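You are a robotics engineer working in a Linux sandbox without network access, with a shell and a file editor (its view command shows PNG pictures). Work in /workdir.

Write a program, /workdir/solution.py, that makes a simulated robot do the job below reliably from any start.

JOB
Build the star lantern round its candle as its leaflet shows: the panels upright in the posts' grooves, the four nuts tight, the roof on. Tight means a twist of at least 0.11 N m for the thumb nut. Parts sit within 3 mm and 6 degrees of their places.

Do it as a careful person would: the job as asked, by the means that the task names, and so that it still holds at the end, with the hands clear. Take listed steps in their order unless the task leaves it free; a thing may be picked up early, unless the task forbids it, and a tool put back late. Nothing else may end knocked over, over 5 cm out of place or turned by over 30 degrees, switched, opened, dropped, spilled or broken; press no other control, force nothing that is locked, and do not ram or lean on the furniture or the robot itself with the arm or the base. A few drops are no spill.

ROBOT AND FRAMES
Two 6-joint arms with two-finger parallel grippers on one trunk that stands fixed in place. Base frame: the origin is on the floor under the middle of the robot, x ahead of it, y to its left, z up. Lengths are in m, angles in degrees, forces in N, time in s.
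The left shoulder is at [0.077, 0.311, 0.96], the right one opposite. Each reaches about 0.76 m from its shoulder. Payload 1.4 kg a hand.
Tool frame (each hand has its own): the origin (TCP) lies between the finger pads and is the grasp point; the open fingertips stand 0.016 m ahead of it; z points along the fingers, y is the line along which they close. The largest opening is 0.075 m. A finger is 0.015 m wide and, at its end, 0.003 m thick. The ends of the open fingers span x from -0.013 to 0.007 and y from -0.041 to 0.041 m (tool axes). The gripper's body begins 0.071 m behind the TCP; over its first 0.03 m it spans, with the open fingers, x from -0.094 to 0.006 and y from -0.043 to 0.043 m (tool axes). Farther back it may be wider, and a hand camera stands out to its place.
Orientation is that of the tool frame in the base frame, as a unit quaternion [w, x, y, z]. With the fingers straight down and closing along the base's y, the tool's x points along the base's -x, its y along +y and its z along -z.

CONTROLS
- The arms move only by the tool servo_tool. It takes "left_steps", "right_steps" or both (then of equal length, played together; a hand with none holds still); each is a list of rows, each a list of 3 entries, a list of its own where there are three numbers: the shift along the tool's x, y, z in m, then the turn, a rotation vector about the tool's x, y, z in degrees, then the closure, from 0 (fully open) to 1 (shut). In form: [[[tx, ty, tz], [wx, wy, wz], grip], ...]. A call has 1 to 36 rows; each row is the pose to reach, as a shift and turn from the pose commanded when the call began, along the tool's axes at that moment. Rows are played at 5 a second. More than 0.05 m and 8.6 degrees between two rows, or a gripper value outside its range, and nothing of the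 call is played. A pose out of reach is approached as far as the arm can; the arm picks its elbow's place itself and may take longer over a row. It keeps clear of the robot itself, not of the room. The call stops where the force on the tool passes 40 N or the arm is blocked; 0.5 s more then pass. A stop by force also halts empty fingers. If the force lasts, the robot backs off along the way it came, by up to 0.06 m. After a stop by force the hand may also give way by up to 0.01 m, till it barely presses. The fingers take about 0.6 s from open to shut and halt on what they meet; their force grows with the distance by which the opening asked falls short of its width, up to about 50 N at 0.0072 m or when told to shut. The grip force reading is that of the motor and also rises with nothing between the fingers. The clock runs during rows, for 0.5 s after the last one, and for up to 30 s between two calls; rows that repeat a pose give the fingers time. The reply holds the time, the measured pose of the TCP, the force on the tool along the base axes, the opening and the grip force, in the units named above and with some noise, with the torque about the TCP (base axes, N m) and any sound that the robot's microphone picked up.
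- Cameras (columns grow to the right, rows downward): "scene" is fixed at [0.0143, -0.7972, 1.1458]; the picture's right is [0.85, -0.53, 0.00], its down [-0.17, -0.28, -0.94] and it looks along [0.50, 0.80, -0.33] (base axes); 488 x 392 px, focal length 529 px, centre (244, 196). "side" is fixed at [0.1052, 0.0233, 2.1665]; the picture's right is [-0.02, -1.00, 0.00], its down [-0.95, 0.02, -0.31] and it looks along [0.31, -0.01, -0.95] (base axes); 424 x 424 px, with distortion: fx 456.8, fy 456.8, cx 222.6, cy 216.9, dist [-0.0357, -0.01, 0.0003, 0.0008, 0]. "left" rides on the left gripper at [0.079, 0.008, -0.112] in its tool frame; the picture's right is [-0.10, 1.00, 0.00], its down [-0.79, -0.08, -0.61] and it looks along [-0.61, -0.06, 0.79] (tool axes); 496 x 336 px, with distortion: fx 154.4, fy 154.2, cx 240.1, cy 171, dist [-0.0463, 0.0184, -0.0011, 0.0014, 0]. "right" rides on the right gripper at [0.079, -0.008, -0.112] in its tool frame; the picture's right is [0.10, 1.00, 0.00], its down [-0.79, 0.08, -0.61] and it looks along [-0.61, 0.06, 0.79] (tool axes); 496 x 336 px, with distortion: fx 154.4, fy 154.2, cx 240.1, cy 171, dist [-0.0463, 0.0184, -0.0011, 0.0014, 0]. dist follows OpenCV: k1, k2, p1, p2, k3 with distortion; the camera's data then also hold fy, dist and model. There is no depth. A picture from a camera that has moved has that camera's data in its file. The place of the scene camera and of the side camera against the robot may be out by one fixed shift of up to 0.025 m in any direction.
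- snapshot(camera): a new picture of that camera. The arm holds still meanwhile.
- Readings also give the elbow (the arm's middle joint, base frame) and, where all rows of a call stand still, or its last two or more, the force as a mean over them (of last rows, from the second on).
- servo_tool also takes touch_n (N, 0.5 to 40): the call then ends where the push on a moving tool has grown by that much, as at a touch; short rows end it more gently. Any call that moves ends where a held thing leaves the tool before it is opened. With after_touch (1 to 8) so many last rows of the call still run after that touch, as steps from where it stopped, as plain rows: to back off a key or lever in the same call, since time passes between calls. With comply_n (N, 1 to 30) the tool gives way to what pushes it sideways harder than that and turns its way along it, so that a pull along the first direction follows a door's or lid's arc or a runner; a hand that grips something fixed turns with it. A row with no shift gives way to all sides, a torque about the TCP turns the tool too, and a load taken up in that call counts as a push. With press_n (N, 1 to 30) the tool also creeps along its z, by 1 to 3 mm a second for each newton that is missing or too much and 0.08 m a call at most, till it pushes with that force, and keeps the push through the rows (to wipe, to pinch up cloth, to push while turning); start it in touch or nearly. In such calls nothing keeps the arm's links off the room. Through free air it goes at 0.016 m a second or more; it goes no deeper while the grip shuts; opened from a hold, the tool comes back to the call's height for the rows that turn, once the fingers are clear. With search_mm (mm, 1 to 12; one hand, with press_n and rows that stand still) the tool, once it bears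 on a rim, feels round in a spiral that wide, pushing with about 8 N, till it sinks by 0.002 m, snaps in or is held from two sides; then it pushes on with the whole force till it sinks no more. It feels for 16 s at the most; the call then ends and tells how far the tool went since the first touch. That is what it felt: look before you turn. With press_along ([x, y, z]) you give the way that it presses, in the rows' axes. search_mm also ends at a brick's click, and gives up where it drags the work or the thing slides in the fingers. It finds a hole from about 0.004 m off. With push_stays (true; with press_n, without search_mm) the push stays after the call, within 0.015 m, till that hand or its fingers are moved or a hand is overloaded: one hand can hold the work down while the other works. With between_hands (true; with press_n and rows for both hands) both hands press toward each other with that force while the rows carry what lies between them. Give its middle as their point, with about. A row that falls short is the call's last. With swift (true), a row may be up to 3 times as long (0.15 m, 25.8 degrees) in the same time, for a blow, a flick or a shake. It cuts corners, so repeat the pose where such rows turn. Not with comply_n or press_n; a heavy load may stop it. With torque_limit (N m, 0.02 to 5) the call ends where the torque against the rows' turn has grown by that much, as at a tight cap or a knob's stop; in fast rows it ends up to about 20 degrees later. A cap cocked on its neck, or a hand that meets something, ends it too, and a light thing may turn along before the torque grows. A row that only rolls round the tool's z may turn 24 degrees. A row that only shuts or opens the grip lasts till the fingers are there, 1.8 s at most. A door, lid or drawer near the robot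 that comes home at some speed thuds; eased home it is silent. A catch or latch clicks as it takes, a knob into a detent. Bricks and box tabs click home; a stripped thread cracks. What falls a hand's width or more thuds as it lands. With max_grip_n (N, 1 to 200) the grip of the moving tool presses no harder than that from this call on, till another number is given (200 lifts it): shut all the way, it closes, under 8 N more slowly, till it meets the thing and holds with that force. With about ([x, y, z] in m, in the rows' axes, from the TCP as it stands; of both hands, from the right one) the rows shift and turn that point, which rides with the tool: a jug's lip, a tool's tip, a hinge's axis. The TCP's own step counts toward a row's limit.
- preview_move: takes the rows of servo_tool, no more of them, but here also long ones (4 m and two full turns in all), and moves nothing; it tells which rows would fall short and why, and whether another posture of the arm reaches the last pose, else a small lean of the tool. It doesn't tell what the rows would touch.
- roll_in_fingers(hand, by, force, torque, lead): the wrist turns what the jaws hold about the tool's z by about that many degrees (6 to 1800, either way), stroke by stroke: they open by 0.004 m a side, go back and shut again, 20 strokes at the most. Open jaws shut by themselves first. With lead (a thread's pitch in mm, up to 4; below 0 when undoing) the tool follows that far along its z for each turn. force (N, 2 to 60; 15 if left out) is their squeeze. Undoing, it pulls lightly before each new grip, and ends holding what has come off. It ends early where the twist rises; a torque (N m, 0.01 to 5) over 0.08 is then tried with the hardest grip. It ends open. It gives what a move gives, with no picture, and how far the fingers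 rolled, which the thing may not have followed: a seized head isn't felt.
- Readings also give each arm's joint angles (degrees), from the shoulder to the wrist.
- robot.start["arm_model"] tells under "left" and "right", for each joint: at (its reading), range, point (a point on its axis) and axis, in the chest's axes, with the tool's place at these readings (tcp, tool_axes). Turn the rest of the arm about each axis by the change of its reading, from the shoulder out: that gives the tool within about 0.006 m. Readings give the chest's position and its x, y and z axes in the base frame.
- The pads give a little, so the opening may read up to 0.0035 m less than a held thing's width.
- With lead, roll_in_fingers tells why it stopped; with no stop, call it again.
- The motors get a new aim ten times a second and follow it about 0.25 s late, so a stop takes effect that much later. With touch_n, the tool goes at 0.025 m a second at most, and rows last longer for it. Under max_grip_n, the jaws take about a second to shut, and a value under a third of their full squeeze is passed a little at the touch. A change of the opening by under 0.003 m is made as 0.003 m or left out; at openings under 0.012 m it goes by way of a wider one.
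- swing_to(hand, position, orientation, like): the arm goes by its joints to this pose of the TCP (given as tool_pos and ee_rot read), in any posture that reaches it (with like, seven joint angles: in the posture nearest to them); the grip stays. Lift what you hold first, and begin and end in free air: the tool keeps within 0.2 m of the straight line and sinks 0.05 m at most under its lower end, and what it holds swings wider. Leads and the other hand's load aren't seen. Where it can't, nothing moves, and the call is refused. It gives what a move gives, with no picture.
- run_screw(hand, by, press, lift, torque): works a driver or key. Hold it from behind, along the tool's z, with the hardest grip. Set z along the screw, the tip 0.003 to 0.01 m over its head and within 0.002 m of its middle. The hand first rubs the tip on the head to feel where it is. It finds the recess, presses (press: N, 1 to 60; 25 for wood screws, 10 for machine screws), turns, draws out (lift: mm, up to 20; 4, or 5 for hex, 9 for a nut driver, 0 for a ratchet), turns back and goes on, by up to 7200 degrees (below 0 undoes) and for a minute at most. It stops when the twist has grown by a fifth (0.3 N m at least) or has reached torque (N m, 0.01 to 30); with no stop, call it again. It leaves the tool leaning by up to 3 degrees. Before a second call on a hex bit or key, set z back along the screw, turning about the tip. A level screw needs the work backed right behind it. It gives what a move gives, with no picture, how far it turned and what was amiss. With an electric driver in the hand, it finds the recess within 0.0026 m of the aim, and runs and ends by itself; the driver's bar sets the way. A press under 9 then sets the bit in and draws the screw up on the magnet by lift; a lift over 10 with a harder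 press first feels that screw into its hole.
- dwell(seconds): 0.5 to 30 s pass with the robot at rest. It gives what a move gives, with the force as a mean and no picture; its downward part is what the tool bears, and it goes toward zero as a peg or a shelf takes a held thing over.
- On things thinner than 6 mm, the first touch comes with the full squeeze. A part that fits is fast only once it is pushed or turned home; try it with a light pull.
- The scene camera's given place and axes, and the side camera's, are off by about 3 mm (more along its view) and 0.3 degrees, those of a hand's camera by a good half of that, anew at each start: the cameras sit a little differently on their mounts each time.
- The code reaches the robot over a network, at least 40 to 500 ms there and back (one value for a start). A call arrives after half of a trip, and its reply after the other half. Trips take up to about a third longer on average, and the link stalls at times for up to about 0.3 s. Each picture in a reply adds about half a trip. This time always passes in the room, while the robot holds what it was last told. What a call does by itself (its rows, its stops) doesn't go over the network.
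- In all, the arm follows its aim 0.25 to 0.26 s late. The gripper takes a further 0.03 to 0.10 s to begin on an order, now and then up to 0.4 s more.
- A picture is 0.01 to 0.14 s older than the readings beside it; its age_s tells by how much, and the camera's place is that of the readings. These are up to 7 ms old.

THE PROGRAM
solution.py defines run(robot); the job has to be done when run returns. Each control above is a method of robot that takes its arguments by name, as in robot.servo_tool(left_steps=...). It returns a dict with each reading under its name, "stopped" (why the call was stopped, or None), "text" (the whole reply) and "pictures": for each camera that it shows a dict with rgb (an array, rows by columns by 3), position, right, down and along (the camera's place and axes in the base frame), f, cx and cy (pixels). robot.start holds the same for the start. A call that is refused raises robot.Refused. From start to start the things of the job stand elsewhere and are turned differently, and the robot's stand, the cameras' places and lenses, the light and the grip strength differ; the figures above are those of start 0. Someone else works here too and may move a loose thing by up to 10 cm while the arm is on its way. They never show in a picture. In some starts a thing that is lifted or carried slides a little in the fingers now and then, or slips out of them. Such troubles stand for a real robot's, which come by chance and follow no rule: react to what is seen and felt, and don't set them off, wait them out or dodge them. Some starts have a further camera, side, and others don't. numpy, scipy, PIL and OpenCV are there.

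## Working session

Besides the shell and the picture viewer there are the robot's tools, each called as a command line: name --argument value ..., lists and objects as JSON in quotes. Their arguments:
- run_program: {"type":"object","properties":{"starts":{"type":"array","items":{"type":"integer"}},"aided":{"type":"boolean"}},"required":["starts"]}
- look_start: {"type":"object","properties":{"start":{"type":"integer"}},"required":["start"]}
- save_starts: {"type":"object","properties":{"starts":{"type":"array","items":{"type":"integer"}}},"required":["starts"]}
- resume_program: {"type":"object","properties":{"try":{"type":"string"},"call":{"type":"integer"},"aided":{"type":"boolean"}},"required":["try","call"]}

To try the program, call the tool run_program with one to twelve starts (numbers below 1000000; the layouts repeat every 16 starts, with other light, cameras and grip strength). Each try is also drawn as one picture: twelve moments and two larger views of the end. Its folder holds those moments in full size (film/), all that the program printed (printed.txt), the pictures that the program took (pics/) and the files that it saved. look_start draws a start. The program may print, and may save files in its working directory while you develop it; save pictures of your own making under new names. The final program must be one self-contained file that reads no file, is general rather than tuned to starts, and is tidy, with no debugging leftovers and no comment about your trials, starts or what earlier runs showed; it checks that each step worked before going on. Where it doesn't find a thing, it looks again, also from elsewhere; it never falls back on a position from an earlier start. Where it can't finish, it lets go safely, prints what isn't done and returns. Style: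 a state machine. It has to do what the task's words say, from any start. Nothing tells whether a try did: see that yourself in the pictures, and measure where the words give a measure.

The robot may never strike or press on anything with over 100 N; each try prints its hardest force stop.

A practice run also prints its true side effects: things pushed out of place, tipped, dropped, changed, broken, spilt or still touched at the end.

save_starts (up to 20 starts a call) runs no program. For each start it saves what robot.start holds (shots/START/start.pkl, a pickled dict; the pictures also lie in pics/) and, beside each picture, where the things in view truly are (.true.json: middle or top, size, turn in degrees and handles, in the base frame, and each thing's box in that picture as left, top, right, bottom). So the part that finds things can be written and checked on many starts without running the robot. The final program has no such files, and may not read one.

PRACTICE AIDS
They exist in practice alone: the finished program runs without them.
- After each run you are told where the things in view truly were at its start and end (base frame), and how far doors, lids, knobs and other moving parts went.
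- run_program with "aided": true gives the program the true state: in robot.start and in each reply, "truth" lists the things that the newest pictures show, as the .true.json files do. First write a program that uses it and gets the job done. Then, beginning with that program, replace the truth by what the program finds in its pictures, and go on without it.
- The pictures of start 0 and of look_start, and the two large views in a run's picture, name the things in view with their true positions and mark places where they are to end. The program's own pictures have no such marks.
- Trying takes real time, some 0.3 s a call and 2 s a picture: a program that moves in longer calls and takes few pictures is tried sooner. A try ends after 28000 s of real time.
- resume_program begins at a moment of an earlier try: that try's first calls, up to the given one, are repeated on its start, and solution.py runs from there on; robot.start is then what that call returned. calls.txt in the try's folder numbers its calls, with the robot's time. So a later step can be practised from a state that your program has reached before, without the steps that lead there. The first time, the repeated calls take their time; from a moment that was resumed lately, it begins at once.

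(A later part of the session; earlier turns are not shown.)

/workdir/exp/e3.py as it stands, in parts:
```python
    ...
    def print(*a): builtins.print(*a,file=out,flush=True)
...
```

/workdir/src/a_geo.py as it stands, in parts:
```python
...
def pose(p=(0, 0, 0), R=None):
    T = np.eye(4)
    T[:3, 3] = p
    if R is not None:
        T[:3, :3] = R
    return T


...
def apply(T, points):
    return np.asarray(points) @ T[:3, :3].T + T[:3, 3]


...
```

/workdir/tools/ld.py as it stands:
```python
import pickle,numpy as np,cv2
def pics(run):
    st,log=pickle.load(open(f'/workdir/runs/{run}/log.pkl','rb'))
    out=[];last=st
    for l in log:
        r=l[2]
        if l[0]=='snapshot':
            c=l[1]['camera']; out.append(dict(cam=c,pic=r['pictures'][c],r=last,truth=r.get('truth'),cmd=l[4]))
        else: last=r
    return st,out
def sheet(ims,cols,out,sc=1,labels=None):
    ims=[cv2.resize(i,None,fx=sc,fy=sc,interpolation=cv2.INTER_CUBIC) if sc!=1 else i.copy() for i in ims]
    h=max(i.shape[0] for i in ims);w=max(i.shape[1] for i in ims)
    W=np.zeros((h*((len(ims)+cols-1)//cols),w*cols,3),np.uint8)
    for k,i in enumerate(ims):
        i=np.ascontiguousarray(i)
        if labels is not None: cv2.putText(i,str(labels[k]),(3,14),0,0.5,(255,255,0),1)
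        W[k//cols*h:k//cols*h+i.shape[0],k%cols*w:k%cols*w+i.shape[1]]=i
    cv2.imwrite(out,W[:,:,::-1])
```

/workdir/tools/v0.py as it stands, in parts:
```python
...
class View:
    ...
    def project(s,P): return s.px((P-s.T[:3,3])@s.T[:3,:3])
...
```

View /workdir/start0/pics/000_scene.png

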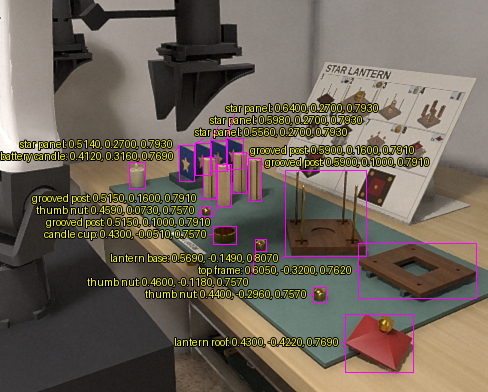

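View /workdir/view/a.png

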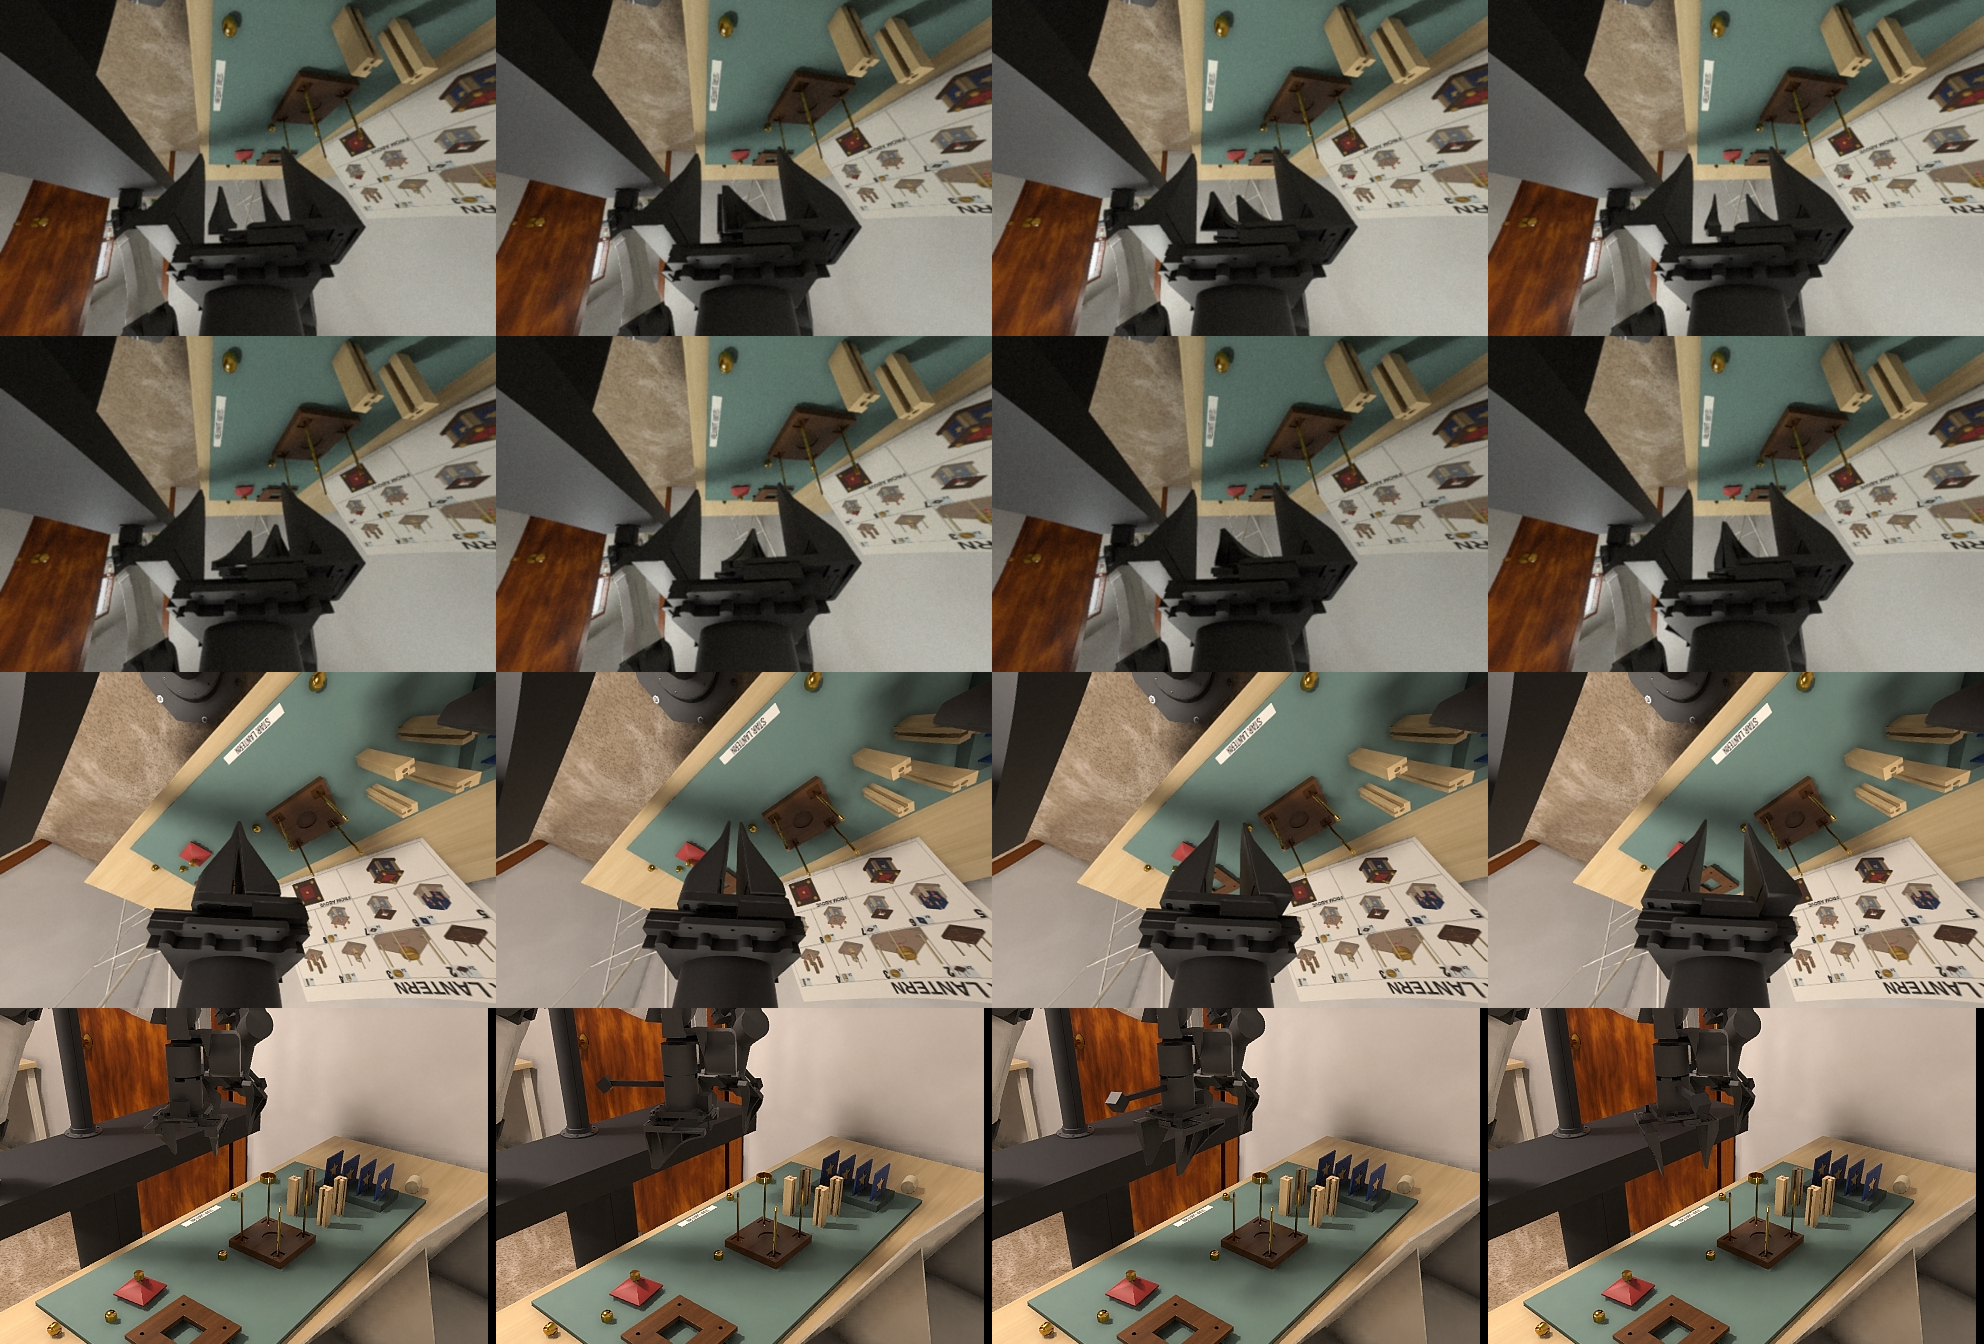

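```bash
cd /workdir && cat tools/tr.py && python tools/tr.py | head -150; cat tools/t4.py; cat exp/e3.py
```

```text
import json,glob,pickle,sys
import numpy as np
for s in range(16):
    T={}
    for f in glob.glob(f'shots/{s}/pics/*.true.json'):
        for t in json.load(open(f))['things']:
            T[(t['name'],tuple(t['centre']))]=t
    d=pickle.load(open(f'shots/{s}/start.pkl','rb'))
    print('== start',s,list(d['pictures']),d['left_tool_pos'],d['right_tool_pos'],d['chest position'],d['chest axes'][0], d['pictures']['scene']['position'],d['pictures']['scene']['f'])
    for k in sorted(T):
        t=T[k]; print('  ',t['name'],t['centre'],t['size'],t['yaw'],t['tilt'],t['foot_top_z'],{a:b for a,b in t.items() if a not in('name','centre','size','yaw','tilt','foot_top_z','box')} or '')
== start 0 ['scene', 'right', 'left', 'side'] [0.2688, 0.4582, 0.9705] [0.2938, -0.1582, 0.9997] [-0.0002, 0.0002, 0.96] [1.0, 0.0, 0.0] [ 0.0143 -0.7972  1.1458] 529.1
   battery candle [0.412, 0.316, 0.769] [0.034, 0.034, 0.04] -164.0 0 [0.749, 0.789] 
   candle cup [0.43, -0.051, 0.757] [0.04, 0.04, 0.016] -159.0 0 [0.749, 0.765] 
   grooved post [0.515, 0.1, 0.791] [0.02, 0.02, 0.085] 0.0 0 [0.749, 0.834] 
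   grooved post [0.515, 0.16, 0.791] [0.02, 0.02, 0.085] -90.0 0 [0.749, 0.834] 
   grooved post [0.59, 0.1, 0.791] [0.02, 0.02, 0.085] -180.0 0 [0.749, 0.834] 
   grooved post [0.59, 0.16, 0.791] [0.02, 0.02, 0.085] -90.0 0 [0.749, 0.834] 
   lantern base [0.569, -0.149, 0.807] [0.12, 0.12, 0.116] -121.0 0 [0.749, 0.865] 
   lantern roof [0.43, -0.422, 0.769] [0.062, 0.062, 0.044] -155.0 14 [0.737, 0.8] 
   star panel [0.514, 0.27, 0.793] [0.072, 0.004, 0.08] -90.0 3 [0.753, 0.833] 
   star panel [0.556, 0.27, 0.793] [0.072, 0.004, 0.08] -90.0 3 [0.753, 0.833] 
   star panel [0.598, 0.27, 0.793] [0.072, 0.004, 0.08] -90.0 3 [0.753, 0.833] 
   star panel [0.64, 0.27, 0.793] [0.072, 0.004, 0.08] -90.0 3 [0.753, 0.833] 
   thumb nut [0.44, -0.296, 0.757] [0.018, 0.018, 0.016] 120.0 0 [0.749, 0.765] 
   thumb nut [0.459, 0.073, 0.757] [0.018, 0.018, 0.016] 152.0 0 [0.749, 0.765] 
   thumb nut [0.46, -0.118, 0.757] [0.018, 0.018, 0.016] -100.0 0 [0.749, 0.765] 
   top frame [0.605, -0.32, 0.762] [0.12, 0.12, 0.008] -90.0 0 [0.758, 0.766] 
== start 1 ['scene', 'right', 'left', 'side'] [0.2959, 0.3527, 1.022] [0.2721, -0.0106, 0.9721] [-0.0001, -0.0002, 0.96] [1.0, 0.0, 0.0] [ 0.1256 -0.6291  1.1529] 514.4
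   battery candle [0.353, 0.424, 0.769] [0.034, 0.034, 0.04] -132.0 0 [0.749, 0.789] 
   candle cup [0.43, 0.345, 0.757] [0.04, 0.04, 0.016] -149.0 0 [0.749, 0.765] 
   grooved post [0.514, 0.323, 0.791] [0.02, 0.02, 0.085] -88.0 0 [0.749, 0.834] 
   grooved post [0.516, 0.263, 0.791] [0.02, 0.02, 0.085] 2.0 0 [0.749, 0.834] 
   grooved post [0.589, 0.325, 0.791] [0.02, 0.02, 0.085] -88.0 0 [0.749, 0.834] 
   grooved post [0.591, 0.265, 0.791] [0.02, 0.02, 0.085] -178.0 0 [0.749, 0.834] 
   lantern base [0.569, 0.148, 0.807] [0.12, 0.12, 0.116] -107.0 0 [0.749, 0.865] 
   lantern roof [0.419, -0.206, 0.771] [0.062, 0.062, 0.044] 177.0 0 [0.749, 0.793] 
   star panel [0.51, 0.433, 0.793] [0.072, 0.004, 0.08] -88.0 3 [0.753, 0.833] 
   star panel [0.552, 0.434, 0.793] [0.072, 0.004, 0.08] -88.0 3 [0.753, 0.833] 
   star panel [0.594, 0.435, 0.793] [0.072, 0.004, 0.08] -88.0 3 [0.753, 0.833] 
   star panel [0.636, 0.436, 0.793] [0.072, 0.004, 0.08] -88.0 3 [0.753, 0.833] 
   thumb nut [0.372, 0.289, 0.757] [0.018, 0.018, 0.016] -92.0 0 [0.749, 0.765] 
   thumb nut [0.429, 0.239, 0.757] [0.018, 0.018, 0.016] -2.0 0 [0.749, 0.765] 
   thumb nut [0.509, 0.046, 0.757] [0.018, 0.018, 0.016] 55.0 0 [0.749, 0.765] 
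   top frame [0.618, -0.154, 0.762] [0.12, 0.12, 0.008] -88.0 0 [0.758, 0.766] 
== start 2 ['scene', 'right', 'left', 'side'] [0.242, 0.4882, 0.9699] [0.2533, -0.1033, 1.0149] [0.0001, 0.0, 0.9602] [1.0, 0.0, 0.0] [ 0.1564 -0.7907  1.1342] 469.0
   battery candle [0.615, 0.444, 0.756] [0.034, 0.034, 0.04] 9.0 90 [0.736, 0.777] 
   candle cup [0.326, 0.25, 0.757] [0.04, 0.04, 0.016] -21.0 0 [0.749, 0.765] 
   grooved post [0.465, 0.15, 0.791] [0.02, 0.02, 0.085] 0.0 0 [0.749, 0.834] 
   grooved post [0.465, 0.21, 0.791] [0.02, 0.02, 0.085] -90.0 0 [0.749, 0.834] 
   grooved post [0.54, 0.15, 0.791] [0.02, 0.02, 0.085] -180.0 0 [0.749, 0.834] 
   grooved post [0.54, 0.21, 0.791] [0.02, 0.02, 0.085] -90.0 0 [0.749, 0.834] 
   lantern base [0.505, 0.02, 0.807] [0.12, 0.12, 0.116] -90.0 0 [0.749, 0.865] 
   lantern roof [0.424, -0.239, 0.771] [0.062, 0.062, 0.044] 10.0 0 [0.749, 0.793] 
   star panel [0.464, 0.32, 0.793] [0.072, 0.004, 0.08] -90.0 3 [0.753, 0.833] 
   star panel [0.506, 0.32, 0.793] [0.072, 0.004, 0.08] -90.0 3 [0.753, 0.833] 
   star panel [0.548, 0.32, 0.793] [0.072, 0.004, 0.08] -90.0 3 [0.753, 0.833] 
   star panel [0.59, 0.32, 0.793] [0.072, 0.004, 0.08] -90.0 3 [0.753, 0.833] 
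   thumb nut [0.325, 0.122, 0.757] [0.018, 0.018, 0.016] -109.0 0 [0.749, 0.765] 
   thumb nut [0.438, -0.31, 0.757] [0.018, 0.018, 0.016] 167.0 0 [0.749, 0.765] 
   thumb nut [0.46, -0.075, 0.757] [0.018, 0.018, 0.016] 167.0 0 [0.749, 0.765] 
   top frame [0.555, -0.27, 0.762] [0.12, 0.12, 0.008] -90.0 0 [0.758, 0.766] 
== start 3 ['scene', 'right', 'left', 'side'] [0.2528, 0.4757, 1.0275] [0.257, -0.0916, 1.0215] [-0.0001, 0.0, 0.9601] [1.0, 0.0, 0.0] [ 0.1216 -1.0769  1.3279] 538.5
   battery candle [0.393, 0.315, 0.769] [0.034, 0.034, 0.04] 117.0 0 [0.749, 0.789] 
   candle cup [0.299, 0.091, 0.755] [0.04, 0.04, 0.016] -144.0 24 [0.736, 0.773] 
   grooved post [0.464, 0.177, 0.791] [0.02, 0.02, 0.085] -89.0 0 [0.749, 0.834] 
   grooved post [0.465, 0.117, 0.791] [0.02, 0.02, 0.085] 1.0 0 [0.749, 0.834] 
   grooved post [0.539, 0.178, 0.791] [0.02, 0.02, 0.085] -89.0 0 [0.749, 0.834] 
   grooved post [0.54, 0.118, 0.791] [0.02, 0.02, 0.085] -179.0 0 [0.749, 0.834] 
   lantern base [0.522, 0.017, 0.807] [0.12, 0.12, 0.116] -17.0 0 [0.749, 0.865] 
   lantern roof [0.329, -0.203, 0.771] [0.062, 0.062, 0.044] 108.0 0 [0.749, 0.793] 
   star panel [0.461, 0.287, 0.793] [0.072, 0.004, 0.08] -89.0 3 [0.753, 0.833] 
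   star panel [0.503, 0.287, 0.793] [0.072, 0.004, 0.08] -89.0 3 [0.753, 0.833] 
   star panel [0.545, 0.288, 0.793] [0.072, 0.004, 0.08] -89.0 3 [0.753, 0.833] 
   star panel [0.587, 0.289, 0.793] [0.072, 0.004, 0.08] -89.0 3 [0.753, 0.833] 
   thumb nut [0.335, -0.317, 0.757] [0.018, 0.018, 0.016] 55.0 0 [0.749, 0.765] 
   thumb nut [0.468, -0.215, 0.757] [0.018, 0.018, 0.016] 101.0 0 [0.749, 0.765] 
   thumb nut [0.471, -0.131, 0.757] [0.018, 0.018, 0.016] -86.0 0 [0.749, 0.765] 
   top frame [0.563, -0.302, 0.762] [0.12, 0.12, 0.008] -89.0 0 [0.758, 0.766] 
== start 4 ['scene', 'right', 'left', 'side'] [0.3419, 0.3336, 0.9722] [0.2987, -0.3992, 0.9702] [0.0, 0.0001, 0.9598] [1.0, 0.0, 0.0] [-0.213  -0.9862  1.1702] 538.5
   battery candle [0.363, 0.113, 0.769] [0.034, 0.034, 0.04] 91.0 0 [0.749, 0.789] 
   candle cup [0.45, -0.07, 0.757] [0.04, 0.04, 0.016] -8.0 0 [0.749, 0.765] 
   grooved post [0.512, 0.253, 0.791] [0.02, 0.02, 0.085] 0.0 0 [0.749, 0.834] 
   grooved post [0.512, 0.313, 0.791] [0.02, 0.02, 0.085] -90.0 0 [0.749, 0.834] 
   grooved post [0.587, 0.253, 0.791] [0.02, 0.02, 0.085] 180.0 0 [0.749, 0.834] 
   grooved post [0.587, 0.313, 0.791] [0.02, 0.02, 0.085] -90.0 0 [0.749, 0.834] 
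   lantern base [0.475, 0.14, 0.807] [0.12, 0.12, 0.116] 151.0 0 [0.749, 0.865] 
   lantern roof [0.411, -0.238, 0.771] [0.062, 0.062, 0.044] -88.0 0 [0.749, 0.793] 
   star panel [0.511, 0.423, 0.793] [0.072, 0.004, 0.08] -90.0 3 [0.753, 0.833] 
   star panel [0.553, 0.423, 0.793] [0.072, 0.004, 0.08] -90.0 3 [0.753, 0.833] 
   star panel [0.595, 0.423, 0.793] [0.072, 0.004, 0.08] -90.0 3 [0.753, 0.833] 
   star panel [0.637, 0.423, 0.793] [0.072, 0.004, 0.08] -90.0 3 [0.753, 0.833] 
   thumb nut [0.414, -0.143, 0.757] [0.018, 0.018, 0.016] 160.0 0 [0.749, 0.765] 
   thumb nut [0.525, 0.007, 0.757] [0.018, 0.018, 0.016] -149.0 0 [0.749, 0.765] 
   thumb nut [0.564, 0.02, 0.757] [0.018, 0.018, 0.016] 47.0 0 [0.749, 0.765] 
   top frame [0.601, -0.167, 0.762] [0.12, 0.12, 0.008] -90.0 0 [0.758, 0.766] 
== start 5 ['scene', 'right', 'left', 'side'] [0.2161, 0.5119, 1.0107] [0.2701, -0.0379, 0.9721] [0.0002, -0.0, 0.96] [1.0, 0.0, 0.0] [ 0.2775 -0.7227  1.2   ] 426.1
   battery candle [0.401, 0.133, 0.769] [0.034, 0.034, 0.04] 63.0 0 [0.749, 0.789] 
   candle cup [0.365, 0.05, 0.757] [0.04, 0.04, 0.016] -27.0 0 [0.749, 0.765] 
   grooved post [0.515, 0.25, 0.791] [0.02, 0.02, 0.085] 0.0 0 [0.749, 0.834] 
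   grooved post [0.515, 0.31, 0.791] [0.02, 0.02, 0.085] -90.0 0 [0.749, 0.834] 
   grooved post [0.59, 0.25, 0.791] [0.02, 0.02, 0.085] -180.0 0 [0.749, 0.834] 
   grooved post [0.59, 0.31, 0.791] [0.02, 0.02, 0.085] -90.0 0 [0.749, 0.834] 
   lantern base [0.526, 0.139, 0.807] [0.12, 0.12, 0.116] -142.0 0 [0.749, 0.865] 
   lantern roof [0.381, -0.195, 0.771] [0.062, 0.062, 0.044] 75.0 0 [0.749, 0.793] 
   star panel [0.514, 0.42, 0.793] [0.072, 0.004, 0.08] -90.0 3 [0.753, 0.833] 
   star panel [0.556, 0.42, 0.793] [0.072, 0.004, 0.08] -90.0 3 [0.753, 0.833] 
   star panel [0.598, 0.42, 0.793] [0.072, 0.004, 0.08] -90.0 3 [0.753, 0.833] 
   star panel [0.64, 0.42, 0.793] [0.072, 0.004, 0.08] -90.0 3 [0.753, 0.833] 
   thumb nut [0.343, 0.143, 0.751] [0.018, 0.018, 0.016] -126.0 35 [0.738, 0.765] 
   thumb nut [0.463, 0.319, 0.757] [0.018, 0.018, 0.016] -124.0 0 [0.749, 0.765] 
   thumb nut [0.505, -0.122, 0.757] [0.018, 0.018, 0.016] -153.0 0 [0.749, 0.765] 
   top frame [0.605, -0.17, 0.762] [0.12, 0.12, 0.008] -90.0 0 [0.758, 0.766] 
== start 6 ['scene', 'right', 'left', 'side'] [0.241, 0.4894, 0.971] [0.266, -0.0625, 0.9718] [-0.0001, 0.0, 0.9599] [1.0, 0.0, 0.0] [ 0.4348 -0.799   1.21  ] 459.7
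   battery candle [0.394, 0.119, 0.769] [0.034, 0.034, 0.04] -48.0 0 [0.749, 0.789] 
   candle cup [0.39, 0.339, 0.757] [0.04, 0.04, 0.016] -138.0 0 [0.749, 0.765] 
   grooved post [0.515, 0.15, 0.791] [0.02, 0.02, 0.085] 0.0 0 [0.749, 0.834] 
   grooved post [0.515, 0.21, 0.791] [0.02, 0.02, 0.085] -90.0 0 [0.749, 0.834] 
   grooved post [0.59, 0.15, 0.791] [0.02, 0.02, 0.085] -180.0 0 [0.749, 0.834] 
   grooved post [0.59, 0.21, 0.791] [0.02, 0.02, 0.085] -90.0 0 [0.749, 0.834] 
   lantern base [0.58, 0.039, 0.807] [0.12, 0.12, 0.116] -169.0 0 [0.749, 0.865] 
   lantern roof [0.451, -0.232, 0.771] [0.062, 0.062, 0.044] 33.0 0 [0.749, 0.793] 
   star panel [0.514, 0.32, 0.793] [0.072, 0.004, 0.08] -90.0 3 [0.753, 0.833] 
   star panel [0.556, 0.32, 0.793] [0.072, 0.004, 0.08] -90.0 3 [0.753, 0.833] 
   star panel [0.598, 0.32, 0.793] [0.072, 0.004, 0.08] -90.0 3 [0.753, 0.833] 
   star panel [0.64, 0.32, 0.793] [0.072, 0.004, 0.08] -90.0 3 [0.753, 0.833] 
   thumb nut [0.338, -0.105, 0.748] [0.018, 0.018, 0.016] 176.0 0 [0.74, 0.756] 
   thumb nut [0.431, -0.336, 0.757] [0.018, 0.018, 0.016] 117.0 0 [0.749, 0.765] 
   thumb nut [0.435, -0.058, 0.757] [0.018, 0.018, 0.016] 45.0 0 [0.749, 0.765] 
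   top frame [0.605, -0.27, 0.762] [0.12, 0.12, 0.008] -90.0 0 [0.758, 0.766] 
== start 7 ['scene', 'right', 'left', 'side'] [0.2478, 0.479, 0.9723] [0.3186, -0.0966, 0.9718] [0.0001, -0.0001, 0.9599] [1.0, 0.0, 0.0] [ 0.3072 -0.7367  1.2154] 477.1
   battery candle [0.379, 0.152, 0.769] [0.034, 0.034, 0.04] -154.0 0 [0.749, 0.789] 
   candle cup [0.412, 0.388, 0.757] [0.04, 0.04, 0.016] -145.0 0 [0.749, 0.765] 
   grooved post [0.473, 0.186, 0.791] [0.02, 0.02, 0.085] -1.0 0 [0.749, 0.834] 
   grooved post [0.474, 0.246, 0.791] [0.02, 0.02, 0.085] -91.0 0 [0.749, 0.834] 
   grooved post [0.548, 0.184, 0.791] [0.02, 0.02, 0.085] 179.0 0 [0.749, 0.834] 
   grooved post [0.549, 0.244, 0.791] [0.02, 0.02, 0.085] -91.0 0 [0.749, 0.834] 
   lantern base [0.529, 0.013, 0.807] [0.12, 0.12, 0.116] 154.0 0 [0.749, 0.865] 
   lantern roof [0.35, -0.256, 0.771] [0.062, 0.062, 0.044] 51.0 0 [0.749, 0.793] 
   star panel [0.476, 0.356, 0.793] [0.072, 0.004, 0.08] -91.0 3 [0.753, 0.833] 
   star panel [0.518, 0.355, 0.793] [0.072, 0.004, 0.08] -91.0 3 [0.753, 0.833] 
   star panel [0.56, 0.354, 0.793] [0.072, 0.004, 0.08] -91.0 3 [0.753, 0.833] 
   star panel [0.602, 0.353, 0.793] [0.072, 0.004, 0.08] -91.0 3 [0.753, 0.833] 
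   thumb nut [0.347, -0.058, 0.757] [0.018, 0.018, 0.016] 122.0 0 [0.749, 0.765] 
   thumb nut [0.363, 0.043, 0.757] [0.018, 0.018, 0.016] -114.0 0 [0.749, 0.765] 
   thumb nut [0.463, -0.266, 0.757] [0.018, 0.018, 0.016] 29.0 0 [0.749, 0.765] 
   top frame [0.553, -0.236, 0.762] [0.12, 0.12, 0.008] -91.0 0 [0.758, 0.766] 
== start 8 ['scene', 'right', 'left', 'side'] [0.2956, 0.4083, 0.9702] [0.3197, -0.2269, 0.9721] [-0.0001, 0.0001, 0.9601] [1.0, 0.0, 0.0] [ 0.0158 -0.8871  1.1152] 519.0
   battery candle [0.299, -0.203, 0.769] [0.034, 0.034, 0.04] 55.0 0 [0.749, 0.789] 
   candle cup [0.411, 0.253, 0.756] [0.04, 0.04, 0.016] 21.0 27 [0.737, 0.775] 
   grooved post [0.456, -0.002, 0.791] [0.02, 0.02, 0.085] 0.0 0 [0.749, 0.834] 
   grooved post [0.456, 0.058, 0.791] [0.02, 0.02, 0.085] -90.0 0 [0.749, 0.834] 
   grooved post [0.531, -0.002, 0.791] [0.02, 0.02, 0.085] -180.0 0 [0.749, 0.834] 
   grooved post [0.531, 0.058, 0.791] [0.02, 0.02, 0.085] -90.0 0 [0.749, 0.834] 
   lantern base [0.517, -0.112, 0.807] [0.12, 0.12, 0.116] 146.0 0 [0.749, 0.865] 
   lantern roof [0.31, -0.468, 0.771] [0.062, 0.062, 0.044] 2.0 0 [0.749, 0.793] 
   star panel [0.455, 0.168, 0.793] [0.072, 0.004, 0.08] -90.0 3 [0.753, 0.833] 
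   star panel [0.497, 0.168, 0.793] [0.072, 0.004, 0.08] -90.0 3 [0.753, 0.833] 
   star panel [0.539, 0.168, 0.793] [0.072, 0.004, 0.08] -90.0 3 [0.753, 0.833] 
   star panel [0.581, 0.169, 0.793] [0.072, 0.004, 0.08] -90.0 3 [0.753, 0.833] 
   thumb nut [0.314, -0.311, 0.757] [0.018, 0.018, 0.016] -134.0 0 [0.749, 0.765] 
exec(open('/workdir/tools/v0.py').read())
exec(open('/workdir/exp/base0.py').read())
data=pickle.load(open('exp/err0.pkl','rb'))
def FK(h,q): return pose(*fk(h,q))
def jac(h,q):
    T=FK(h,q); return np.stack([offset(T,FK(h,q+e*1e-6))/1e-6 for e in np.eye(6)],1)
def grav(q):
    def U(q):
        R=ry(q[1]);p=R@[0,0,L1];u=1.2*p[2]*.5
        R=R@ry(q[2]);p2=p+R@[-.06,0,.245];u+=.9*(p[2]+p2[2])/2
        R=R@ry(q[3]);p3=p2+R@[0,0,L3];u+=.45*p3[2]
        R=R@rx(q[4])@ry(q[5])@R0;u+=.9*(p3+R@[0.005,0,.06])[2]
        return 9.81*u
    return np.array([(U(q)-U(q+e*1e-6))/1e-6 for e in np.eye(6)])
for key,D in data.items():
    h=key[1];rows=[];Y=[];Js=[];ids=[];mv=[];prev=None
    for i,Tr,Tt,qr,qc,r,w in D:
        J=jac(h,qr);tau=grav(qr);Rm=np.zeros((6,6));Rm[:3,:3]=Tr[:3,:3];Rm[3:,3:]=Tr[:3,:3]
        B=np.eye(6);B[:3,3:]=-skew(Tr[:3,3]-(M@SH if h=='left' else SH))
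        Mm=M if h=='left' else np.eye(3)
        Ls=np.c_[Mm@rz(qr[0])@ry(qr[1])@UP,Mm@rz(qr[0])@ry(qr[1]+qr[2])@UP]
        A=np.c_[J,J[:,1:5]*tau[1:5],Rm,B,np.r_[Ls,np.zeros((3,2))]]
        rows.append(A);Y.append(offset(Tr,Tt));Js.append(J);ids.append(i);mv.append(np.r_[np.degrees(np.r_[qc[0]-qr[0],0 if prev is None else qr[0]-prev[0]]),tau[3:]]);prev=qr
    sq=np.array([.25,.03,.03,.03,.1,.1])*DEG
    pri=np.r_[[2*DEG]*6,[.3*DEG]*4,[.002]*3,[.2*DEG]*3,[.003]*3,[.5*DEG]*3,[.001]*2]
    ww=np.array([.1 if 22<i<50 else 1 for i in ids]);rob=np.ones(len(ids))
    Cs=[J@np.diag(sq**2)@J.T+np.diag([.0003**2]*3+[(.05*DEG)**2]*3) for J in Js]
    for it in range(8):
        H=np.diag(1/pri**2);b=0
        for A,y,C,w in zip(rows,Y,Cs,ww*rob):
            W=np.linalg.inv(C)*w;H+=A.T@W@A;b=b+A.T@W@y
        x=np.linalg.solve(H,b)
        chi=np.array([(y-A@x)@np.linalg.solve(C,y-A@x) for A,y,C in zip(rows,Y,Cs)]);rob=1/(1+(chi/20)**2)
    print(key,'off',np.degrees(x[:6]).round(2),'sag',np.degrees(x[6:10]).round(3),'mount',(x[10:13]*1e3).round(2),np.degrees(x[13:16]).round(2),'base',(x[16:19]*1e3).round(2),np.degrees(x[19:22]).round(2),x[22:]*1e3)
    E=[]
    for A,y,J,i,m,C,c in zip(rows,Y,Js,ids,mv,Cs,chi):
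        r=y-A@x;dq=sq**2*(J.T@np.linalg.solve(C,r));rr=(r-J@dq)*[1e3,1e3,1e3,57.3,57.3,57.3]
        if c<30:E.append(np.r_[np.degrees(dq),rr])
        if key==('004_start18','right') and not 24<i<50 or c>30: print(i,np.degrees(dq).round(2),rr.round(2),m.round(2))
    print('  sd',np.std(E,0).round(3))
def run(robot):
    g=Rig(robot)
    out=open('out.txt','w')
    import builtins
    global print
    def print(*a): builtins.print(*a,file=out,flush=True)
    def quat(R): q=Ro.from_matrix(R).as_quat(); return [q[3],q[0],q[1],q[2]]
    def rep(tag,h='right'):
        pm,Rm=pose_of(g.r,h); p,R=g.cmd[h]
        print(tag,'t',g.r['t'],'err',((pm-p)*1e3).round(1),'dq',np.degrees(ik(h,pm,Rm)-ik(h,p,R)).round(2),g.r[h+'_contact_force'],g.r['stopped'])
    try:
        h='right'; p=np.array([.42,-.15,.9]);R=orient(22,10)
        r=g.call('swing_to',hand=h,position=p.tolist(),orientation=quat(R)); g.cmd[h]=(p,R); print(r['text']); rep('swing')
        for k in range(3): g.call('dwell',seconds=.5); rep('dwell')
        for hold in (0,4):
          for d in [(3,0,0),(1,0,0),(1,0,0),(1,0,0),(-3,0,0),(-1,0,0),(-1,0,0),(-1,0,0)]:
            p=p+np.array(d)*1e-3; g.move(h,p,R,hold=hold,quiet=True); rep('step%d %s'%(hold,d))
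            if hold==0: g.call('dwell',seconds=.5); rep('      dwell')
        r=g.call('swing_to',hand=h,position=p.tolist(),orientation=quat(R)); rep('swing0')
        rng=np.random.default_rng(0)
        def rows(qs):
            p0,Ra=g.cmd[h];o=[]
            for q in qs:
                pi,Ri=fk(h,q);o.append([(Ra.T@(pi-p0)).tolist(),Ro.from_matrix(Ra.T@Ri).as_rotvec(degrees=True).tolist(),g.grip[h]])
            g.cmd[h]=(pi,Ri); g.call('servo_tool',right_steps=o)
        for k in range(6):
            p=p+rng.normal(size=3)*.002;q=ik(h,p,R);a=np.radians([.3,.6,.6,.5,.3,.4])*np.array([1,1,-1,1,1,1])
            rows([q+a*s for s in(1.3,-1.1,.9,-.75,.6,-.45,.3,-.15,0)]); rep('dither')
        for k in range(6):
            p=p+rng.normal(size=3)*.002;q=ik(h,p,R);a=np.radians([.3,.6,.6,.5,.3,.4])*np.array([1,1,-1,1,1,1])
            rows([q+a*s for s in(-2,-2,-1.5,-1,-.5,0,0.3,.6,.6)]); g.cmd[h+'0']=g.cmd[h]; c=g.cmd[h]; g.cmd[h]=(p,R); rep('oneway'); g.cmd[h]=c
        # slow straight descent
        p=np.array([.40,-.12,.80]);R=orient(28,10)
        g.move(h,p,R,grip=1,quiet=True); rep('above')
        for z in (.775,.770,.767,.765,.763,.761,.759,.757,.755,.752,.749,.755,.761,.767,.775):
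            g.move(h,[.40,-.12,z],R,hold=3,quiet=True); rep('z%.3f'%z)
        r=g.move(h,[.40,-.12,.750],R,step=.003,touch_n=4,quiet=True); print(r['text'][-700:]); print(pose_of(r,h)[0]); g.call('dwell',seconds=.5); rep('dwell')
        g.move(h,g.cmd[h][0]+[0,0,.03],R,quiet=True); rep('up')
        # pictures of the gripper
        g.move(h,[.36,-.05,.93],orient(40,0),grip=0,joint=True,quiet=True)
        g.move('left',[.33,.11,.93],orient(-75,35),joint=True)
        for gr in (0,1):
          for az in ((-60,-30,0,30,60,90,120,150) if gr==0 else (135,90,45,0,-45)):
            Rr=orient(az,0); g.move(h,np.array([.38,-.07,.93])+Rr@[.044,0,0],Rr,grip=gr,joint=True,hold=2); g.snap('left'); g.snap('scene')
        g.snap('right')
        for gr in (.9,.7,.5,.25):
            g.move(h,*g.cmd[h],grip=gr,hold=2); g.snap('right')
    finally:
        g.save()
```

```bash
cd /workdir && cat > tools/tr2.py <<'E'
import json,glob,pickle,sys
import numpy as np
for s in range(16):
    T={}
    for f in glob.glob(f'shots/{s}/pics/*.true.json'):
        for t in json.load(open(f))['things']:
            T[(t['name'],tuple(t['centre']))]=t
    d=pickle.load(open(f'shots/{s}/start.pkl','rb'))
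    fr=[t for t in T.values() if t['name']=='top frame'][0]
    y=np.radians(fr['yaw']+90);R=np.array([[np.cos(y),-np.sin(y)],[np.sin(y),np.cos(y)]])
    c=np.array(fr['centre'][:2])-R@[.07,-.29]
    o=f'{s} mat {c.round(3)} {fr["yaw"]+90:.0f} side={"side" in d["pictures"]} |'
    for k in sorted(T):
        t=T[k]
        if t['name'] in('grooved post','star panel','top frame'): continue
        o+=f' {t["name"].split()[-1]}({t["centre"][0]*1e3:.0f},{t["centre"][1]*1e3:.0f}'+(f',yaw{t["yaw"]%90:.0f}' if 'base' in t['name'] else '')+(f',T{t["tilt"]}' if t['tilt'] else '')+(',tbl' if t['foot_top_z'][0]<.745 else '')+')'
    print(o)
E
python tools/tr2.py; python - <<'E'
import pickle
d=pickle.load(open('/workdir/shots/0/start.pkl','rb'))
print(d.keys()); print(d['text'])
E
```

```text
0 mat [ 0.535 -0.03 ] 0 side=True | candle(412,316) cup(430,-51) base(569,-149,yaw59) roof(430,-422,T14,tbl) nut(440,-296) nut(459,73) nut(460,-118)
1 mat [0.538 0.133] 2 side=True | candle(353,424) cup(430,345) base(569,148,yaw73) roof(419,-206) nut(372,289) nut(429,239) nut(509,46)
2 mat [0.485 0.02 ] 0 side=True | candle(615,444,T90,tbl) cup(326,250) base(505,20,yaw0) roof(424,-239) nut(325,122) nut(438,-310) nut(460,-75)
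3 mat [ 0.488 -0.013] 1 side=True | candle(393,315) cup(299,91,T24,tbl) base(522,17,yaw73) roof(329,-203) nut(335,-317) nut(468,-215) nut(471,-131)
4 mat [0.531 0.123] 0 side=True | candle(363,113) cup(450,-70) base(475,140,yaw61) roof(411,-238) nut(414,-143) nut(525,7) nut(564,20)
5 mat [0.535 0.12 ] 0 side=True | candle(401,133) cup(365,50) base(526,139,yaw38) roof(381,-195) nut(343,143,T35,tbl) nut(463,319) nut(505,-122)
6 mat [0.535 0.02 ] 0 side=True | candle(394,119) cup(390,339) base(580,39,yaw11) roof(451,-232) nut(338,-105,tbl) nut(431,-336) nut(435,-58)
7 mat [0.488 0.055] -1 side=True | candle(379,152) cup(412,388) base(529,13,yaw64) roof(350,-256) nut(347,-58) nut(363,43) nut(463,-266)
8 mat [ 0.477 -0.132] 0 side=True | candle(299,-203) cup(411,253,T27,tbl) base(517,-112,yaw56) roof(310,-468) nut(314,-311) nut(330,-76) nut(386,-347)
9 mat [ 0.529 -0.036] -1 side=True | candle(438,251) cup(385,-20) base(498,-19,yaw5) roof(538,-200) nut(386,-326) nut(453,-156) nut(553,91)
10 mat [0.53 0.06] 1 side=True | candle(460,170) cup(377,124) base(527,39,yaw68) roof(433,-194) nut(368,-114) nut(521,-72) nut(551,-315)
11 mat [0.385 0.17 ] 0 side=True | candle(254,115) cup(307,-1) base(422,205,yaw86) roof(339,-186) nut(186,-110,tbl) nut(274,-102) nut(384,57)
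12 mat [ 0.48  -0.087] 1 side=True | candle(304,129) cup(305,-152) base(524,-116,yaw10) roof(447,-413) nut(345,-350) nut(372,-255) nut(385,-130)
13 mat [ 0.485 -0.08 ] 0 side=True | candle(326,243) cup(392,-94) base(509,-164,yaw84) roof(338,-373) nut(328,99) nut(452,-6) nut(482,-473,tbl)
14 mat [ 0.527 -0.054] 0 side=True | candle(462,83) cup(406,6) base(561,-124,yaw65) roof(362,-362) nut(366,-139) nut(458,-296) nut(472,-334)
15 mat [ 0.542 -0.037] 1 side=True | candle(523,196) cup(426,256) base(503,-72,yaw88) roof(381,-336) nut(403,-438,T90,tbl) nut(455,44) nut(503,-197)
dict_keys(['stopped', 'text', 't', 'left_tool_pos', 'left_ee_rot', 'left_contact_force', 'left_moment', 'left_finger_gap', 'left_grip_force', 'left_joint angles', 'left_elbow', 'right_tool_pos', 'right_ee_rot', 'right_contact_force', 'right_moment', 'right_finger_gap', 'right_grip_force', 'right_joint angles', 'right_elbow', 'chest position', 'chest axes', 'pictures', 'arm_model'])
t: 0.0
left_tool_pos: [0.2688, 0.4582, 0.9705]
left_ee_rot: [0.002, -0.001, 1.0, 0.007]
left_contact_force: [0.5, -0.1, 0.1]
left_moment: [0.04, 0.0, -0.03]
left_finger_gap: 0.075
left_grip_force: 0.0
left_joint angles: [-31.8, 5.2, 0.0, 101.3, 73.0, 90.6, -31.7]
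left_elbow: [0.0969, 0.323, 1.223]
right_tool_pos: [0.2938, -0.1582, 0.9997]
right_ee_rot: [-0.001, -0.001, 1.0, 0.003]
right_contact_force: [0.7, -0.2, -0.1]
right_moment: [0.02, -0.02, 0.0]
right_finger_gap: 0.075
right_grip_force: 0.0
right_joint angles: [26.9, 8.7, 0.0, 90.7, 80.5, 89.7, 26.8]
right_elbow: [0.1141, -0.2731, 1.2209]
chest position: [-0.0002, 0.0002, 0.96]
chest axes: [[1.0, 0.0, 0.0], [0.0, 1.0, 0.0], [0.0, 0.0, 1.0]]
```

View /workdir/view/sc0.png

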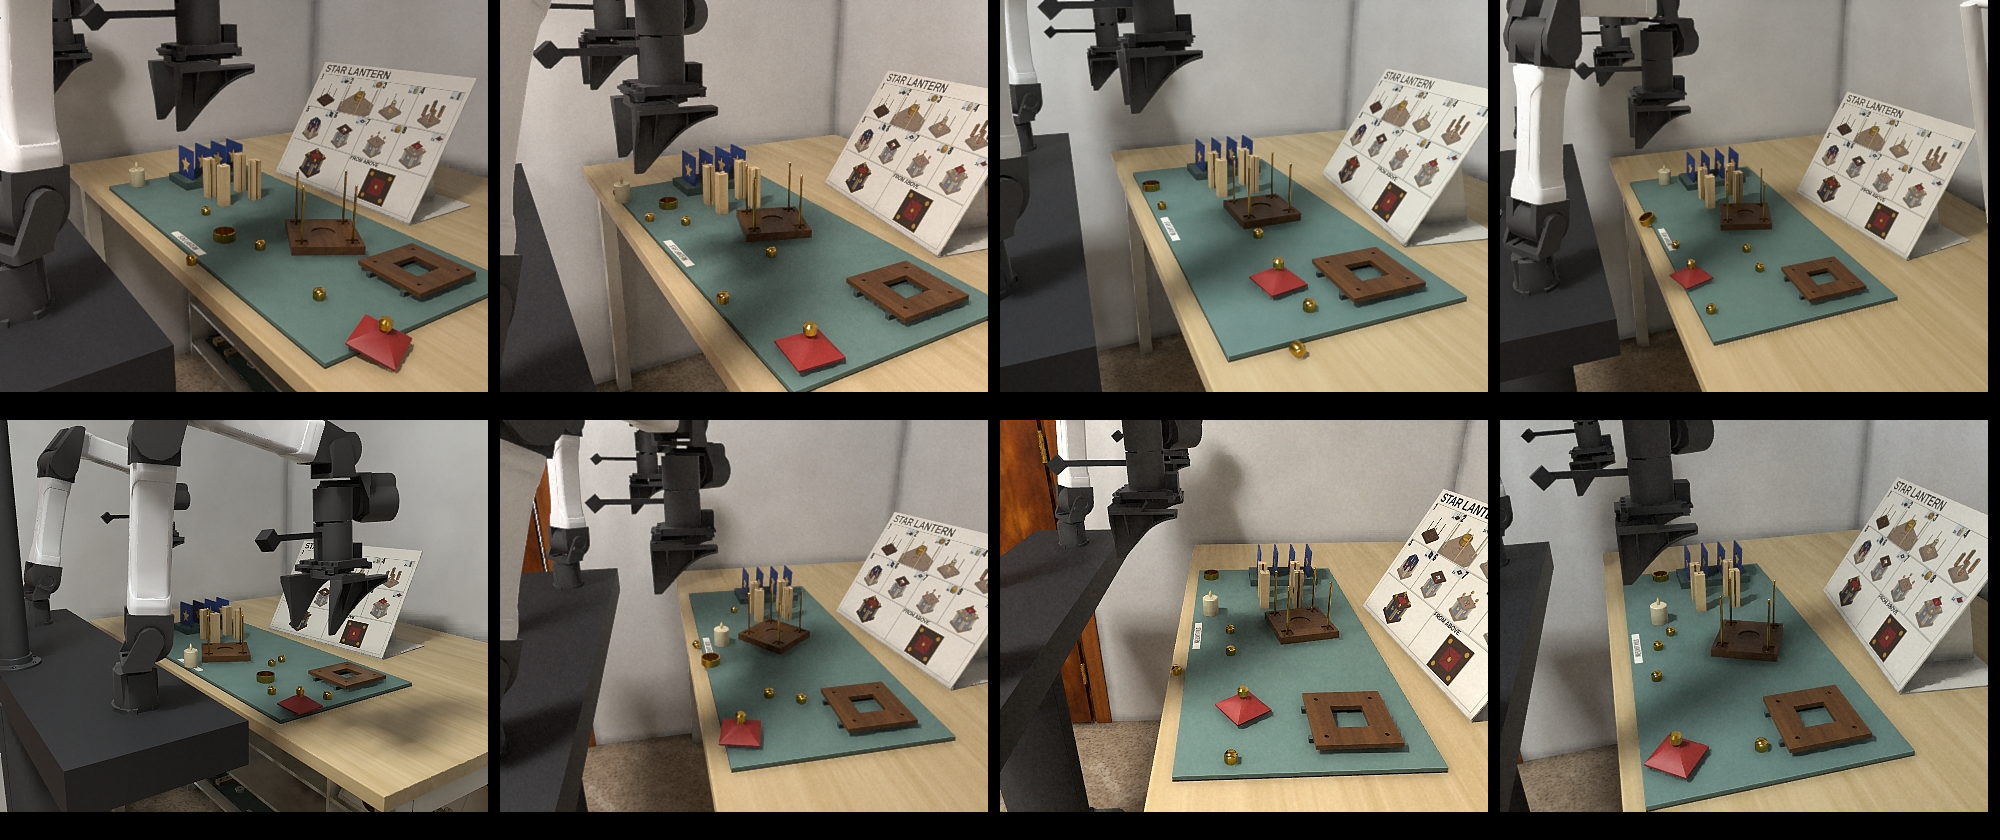

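```bash
cd /workdir && cat > tools/g1.py <<'E'
exec(open('/workdir/tools/v0.py').read())
import json,glob
ims=[]
for s in (0,1,6,7,4,5):
    d=pickle.load(open(f'shots/{s}/start.pkl','rb')); p=d['pictures']['scene']
    v=View(p); q=d['right_ee_rot']; T=pose(d['right_tool_pos'],Rotation.from_quat([q[1],q[2],q[3],q[0]]).as_matrix())
    c=v.project(apply(T,[-.03,0,-.06])).astype(int); x0=max(c[0]-95,0);y0=max(c[1]-75,0)
    im=(255*(p['rgb'][y0:y0+160,x0:x0+170]/255.)**.55).astype(np.uint8); ims.append(im)
sheet(ims,3,'view/a.png',3.8)
E
python tools/g1.py; python - <<'E'
import pickle
d=pickle.load(open('/workdir/shots/0/start.pkl','rb'))
print(d['arm_model']['right'])
E
```

```text
{'at': [26.89, 8.74, 0.0, 90.7, 80.49, 89.71, 26.83], 'range': [[-148.0, 173.0], [-88.0, 118.0], [0.0, 0.0], [2.0, 175.0], [-88.0, 88.0], [2.0, 178.0], [-118.0, 118.0]], 'point': [[0.06, -0.3, -0.0409], [0.0778, -0.2909, 0.0], [0.0778, -0.2909, 0.0], [0.1136, -0.2728, 0.2609], [0.3379, -0.159, 0.2799], [0.3732, -0.1411, 0.206], [0.338, -0.1588, 0.1706]], 'axis': [[0.0, 0.0, 1.0], [-0.4523, 0.8919, 0.0], [0.0, 0.0, 0.0], [-0.4523, 0.8919, 0.0], [-0.4523, 0.8919, 0.0], [-0.8919, -0.4523, -0.0012], [-0.0012, 0.005, -1.0]], 'slides': [False, False, False, False, False, False, False], 'tcp': [0.2938, -0.1582, 0.0397], 'tool_axes': [[-1.0, -0.0011, 0.0012], [-0.0011, 1.0, 0.005], [-0.0012, 0.005, -1.0]]}
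```

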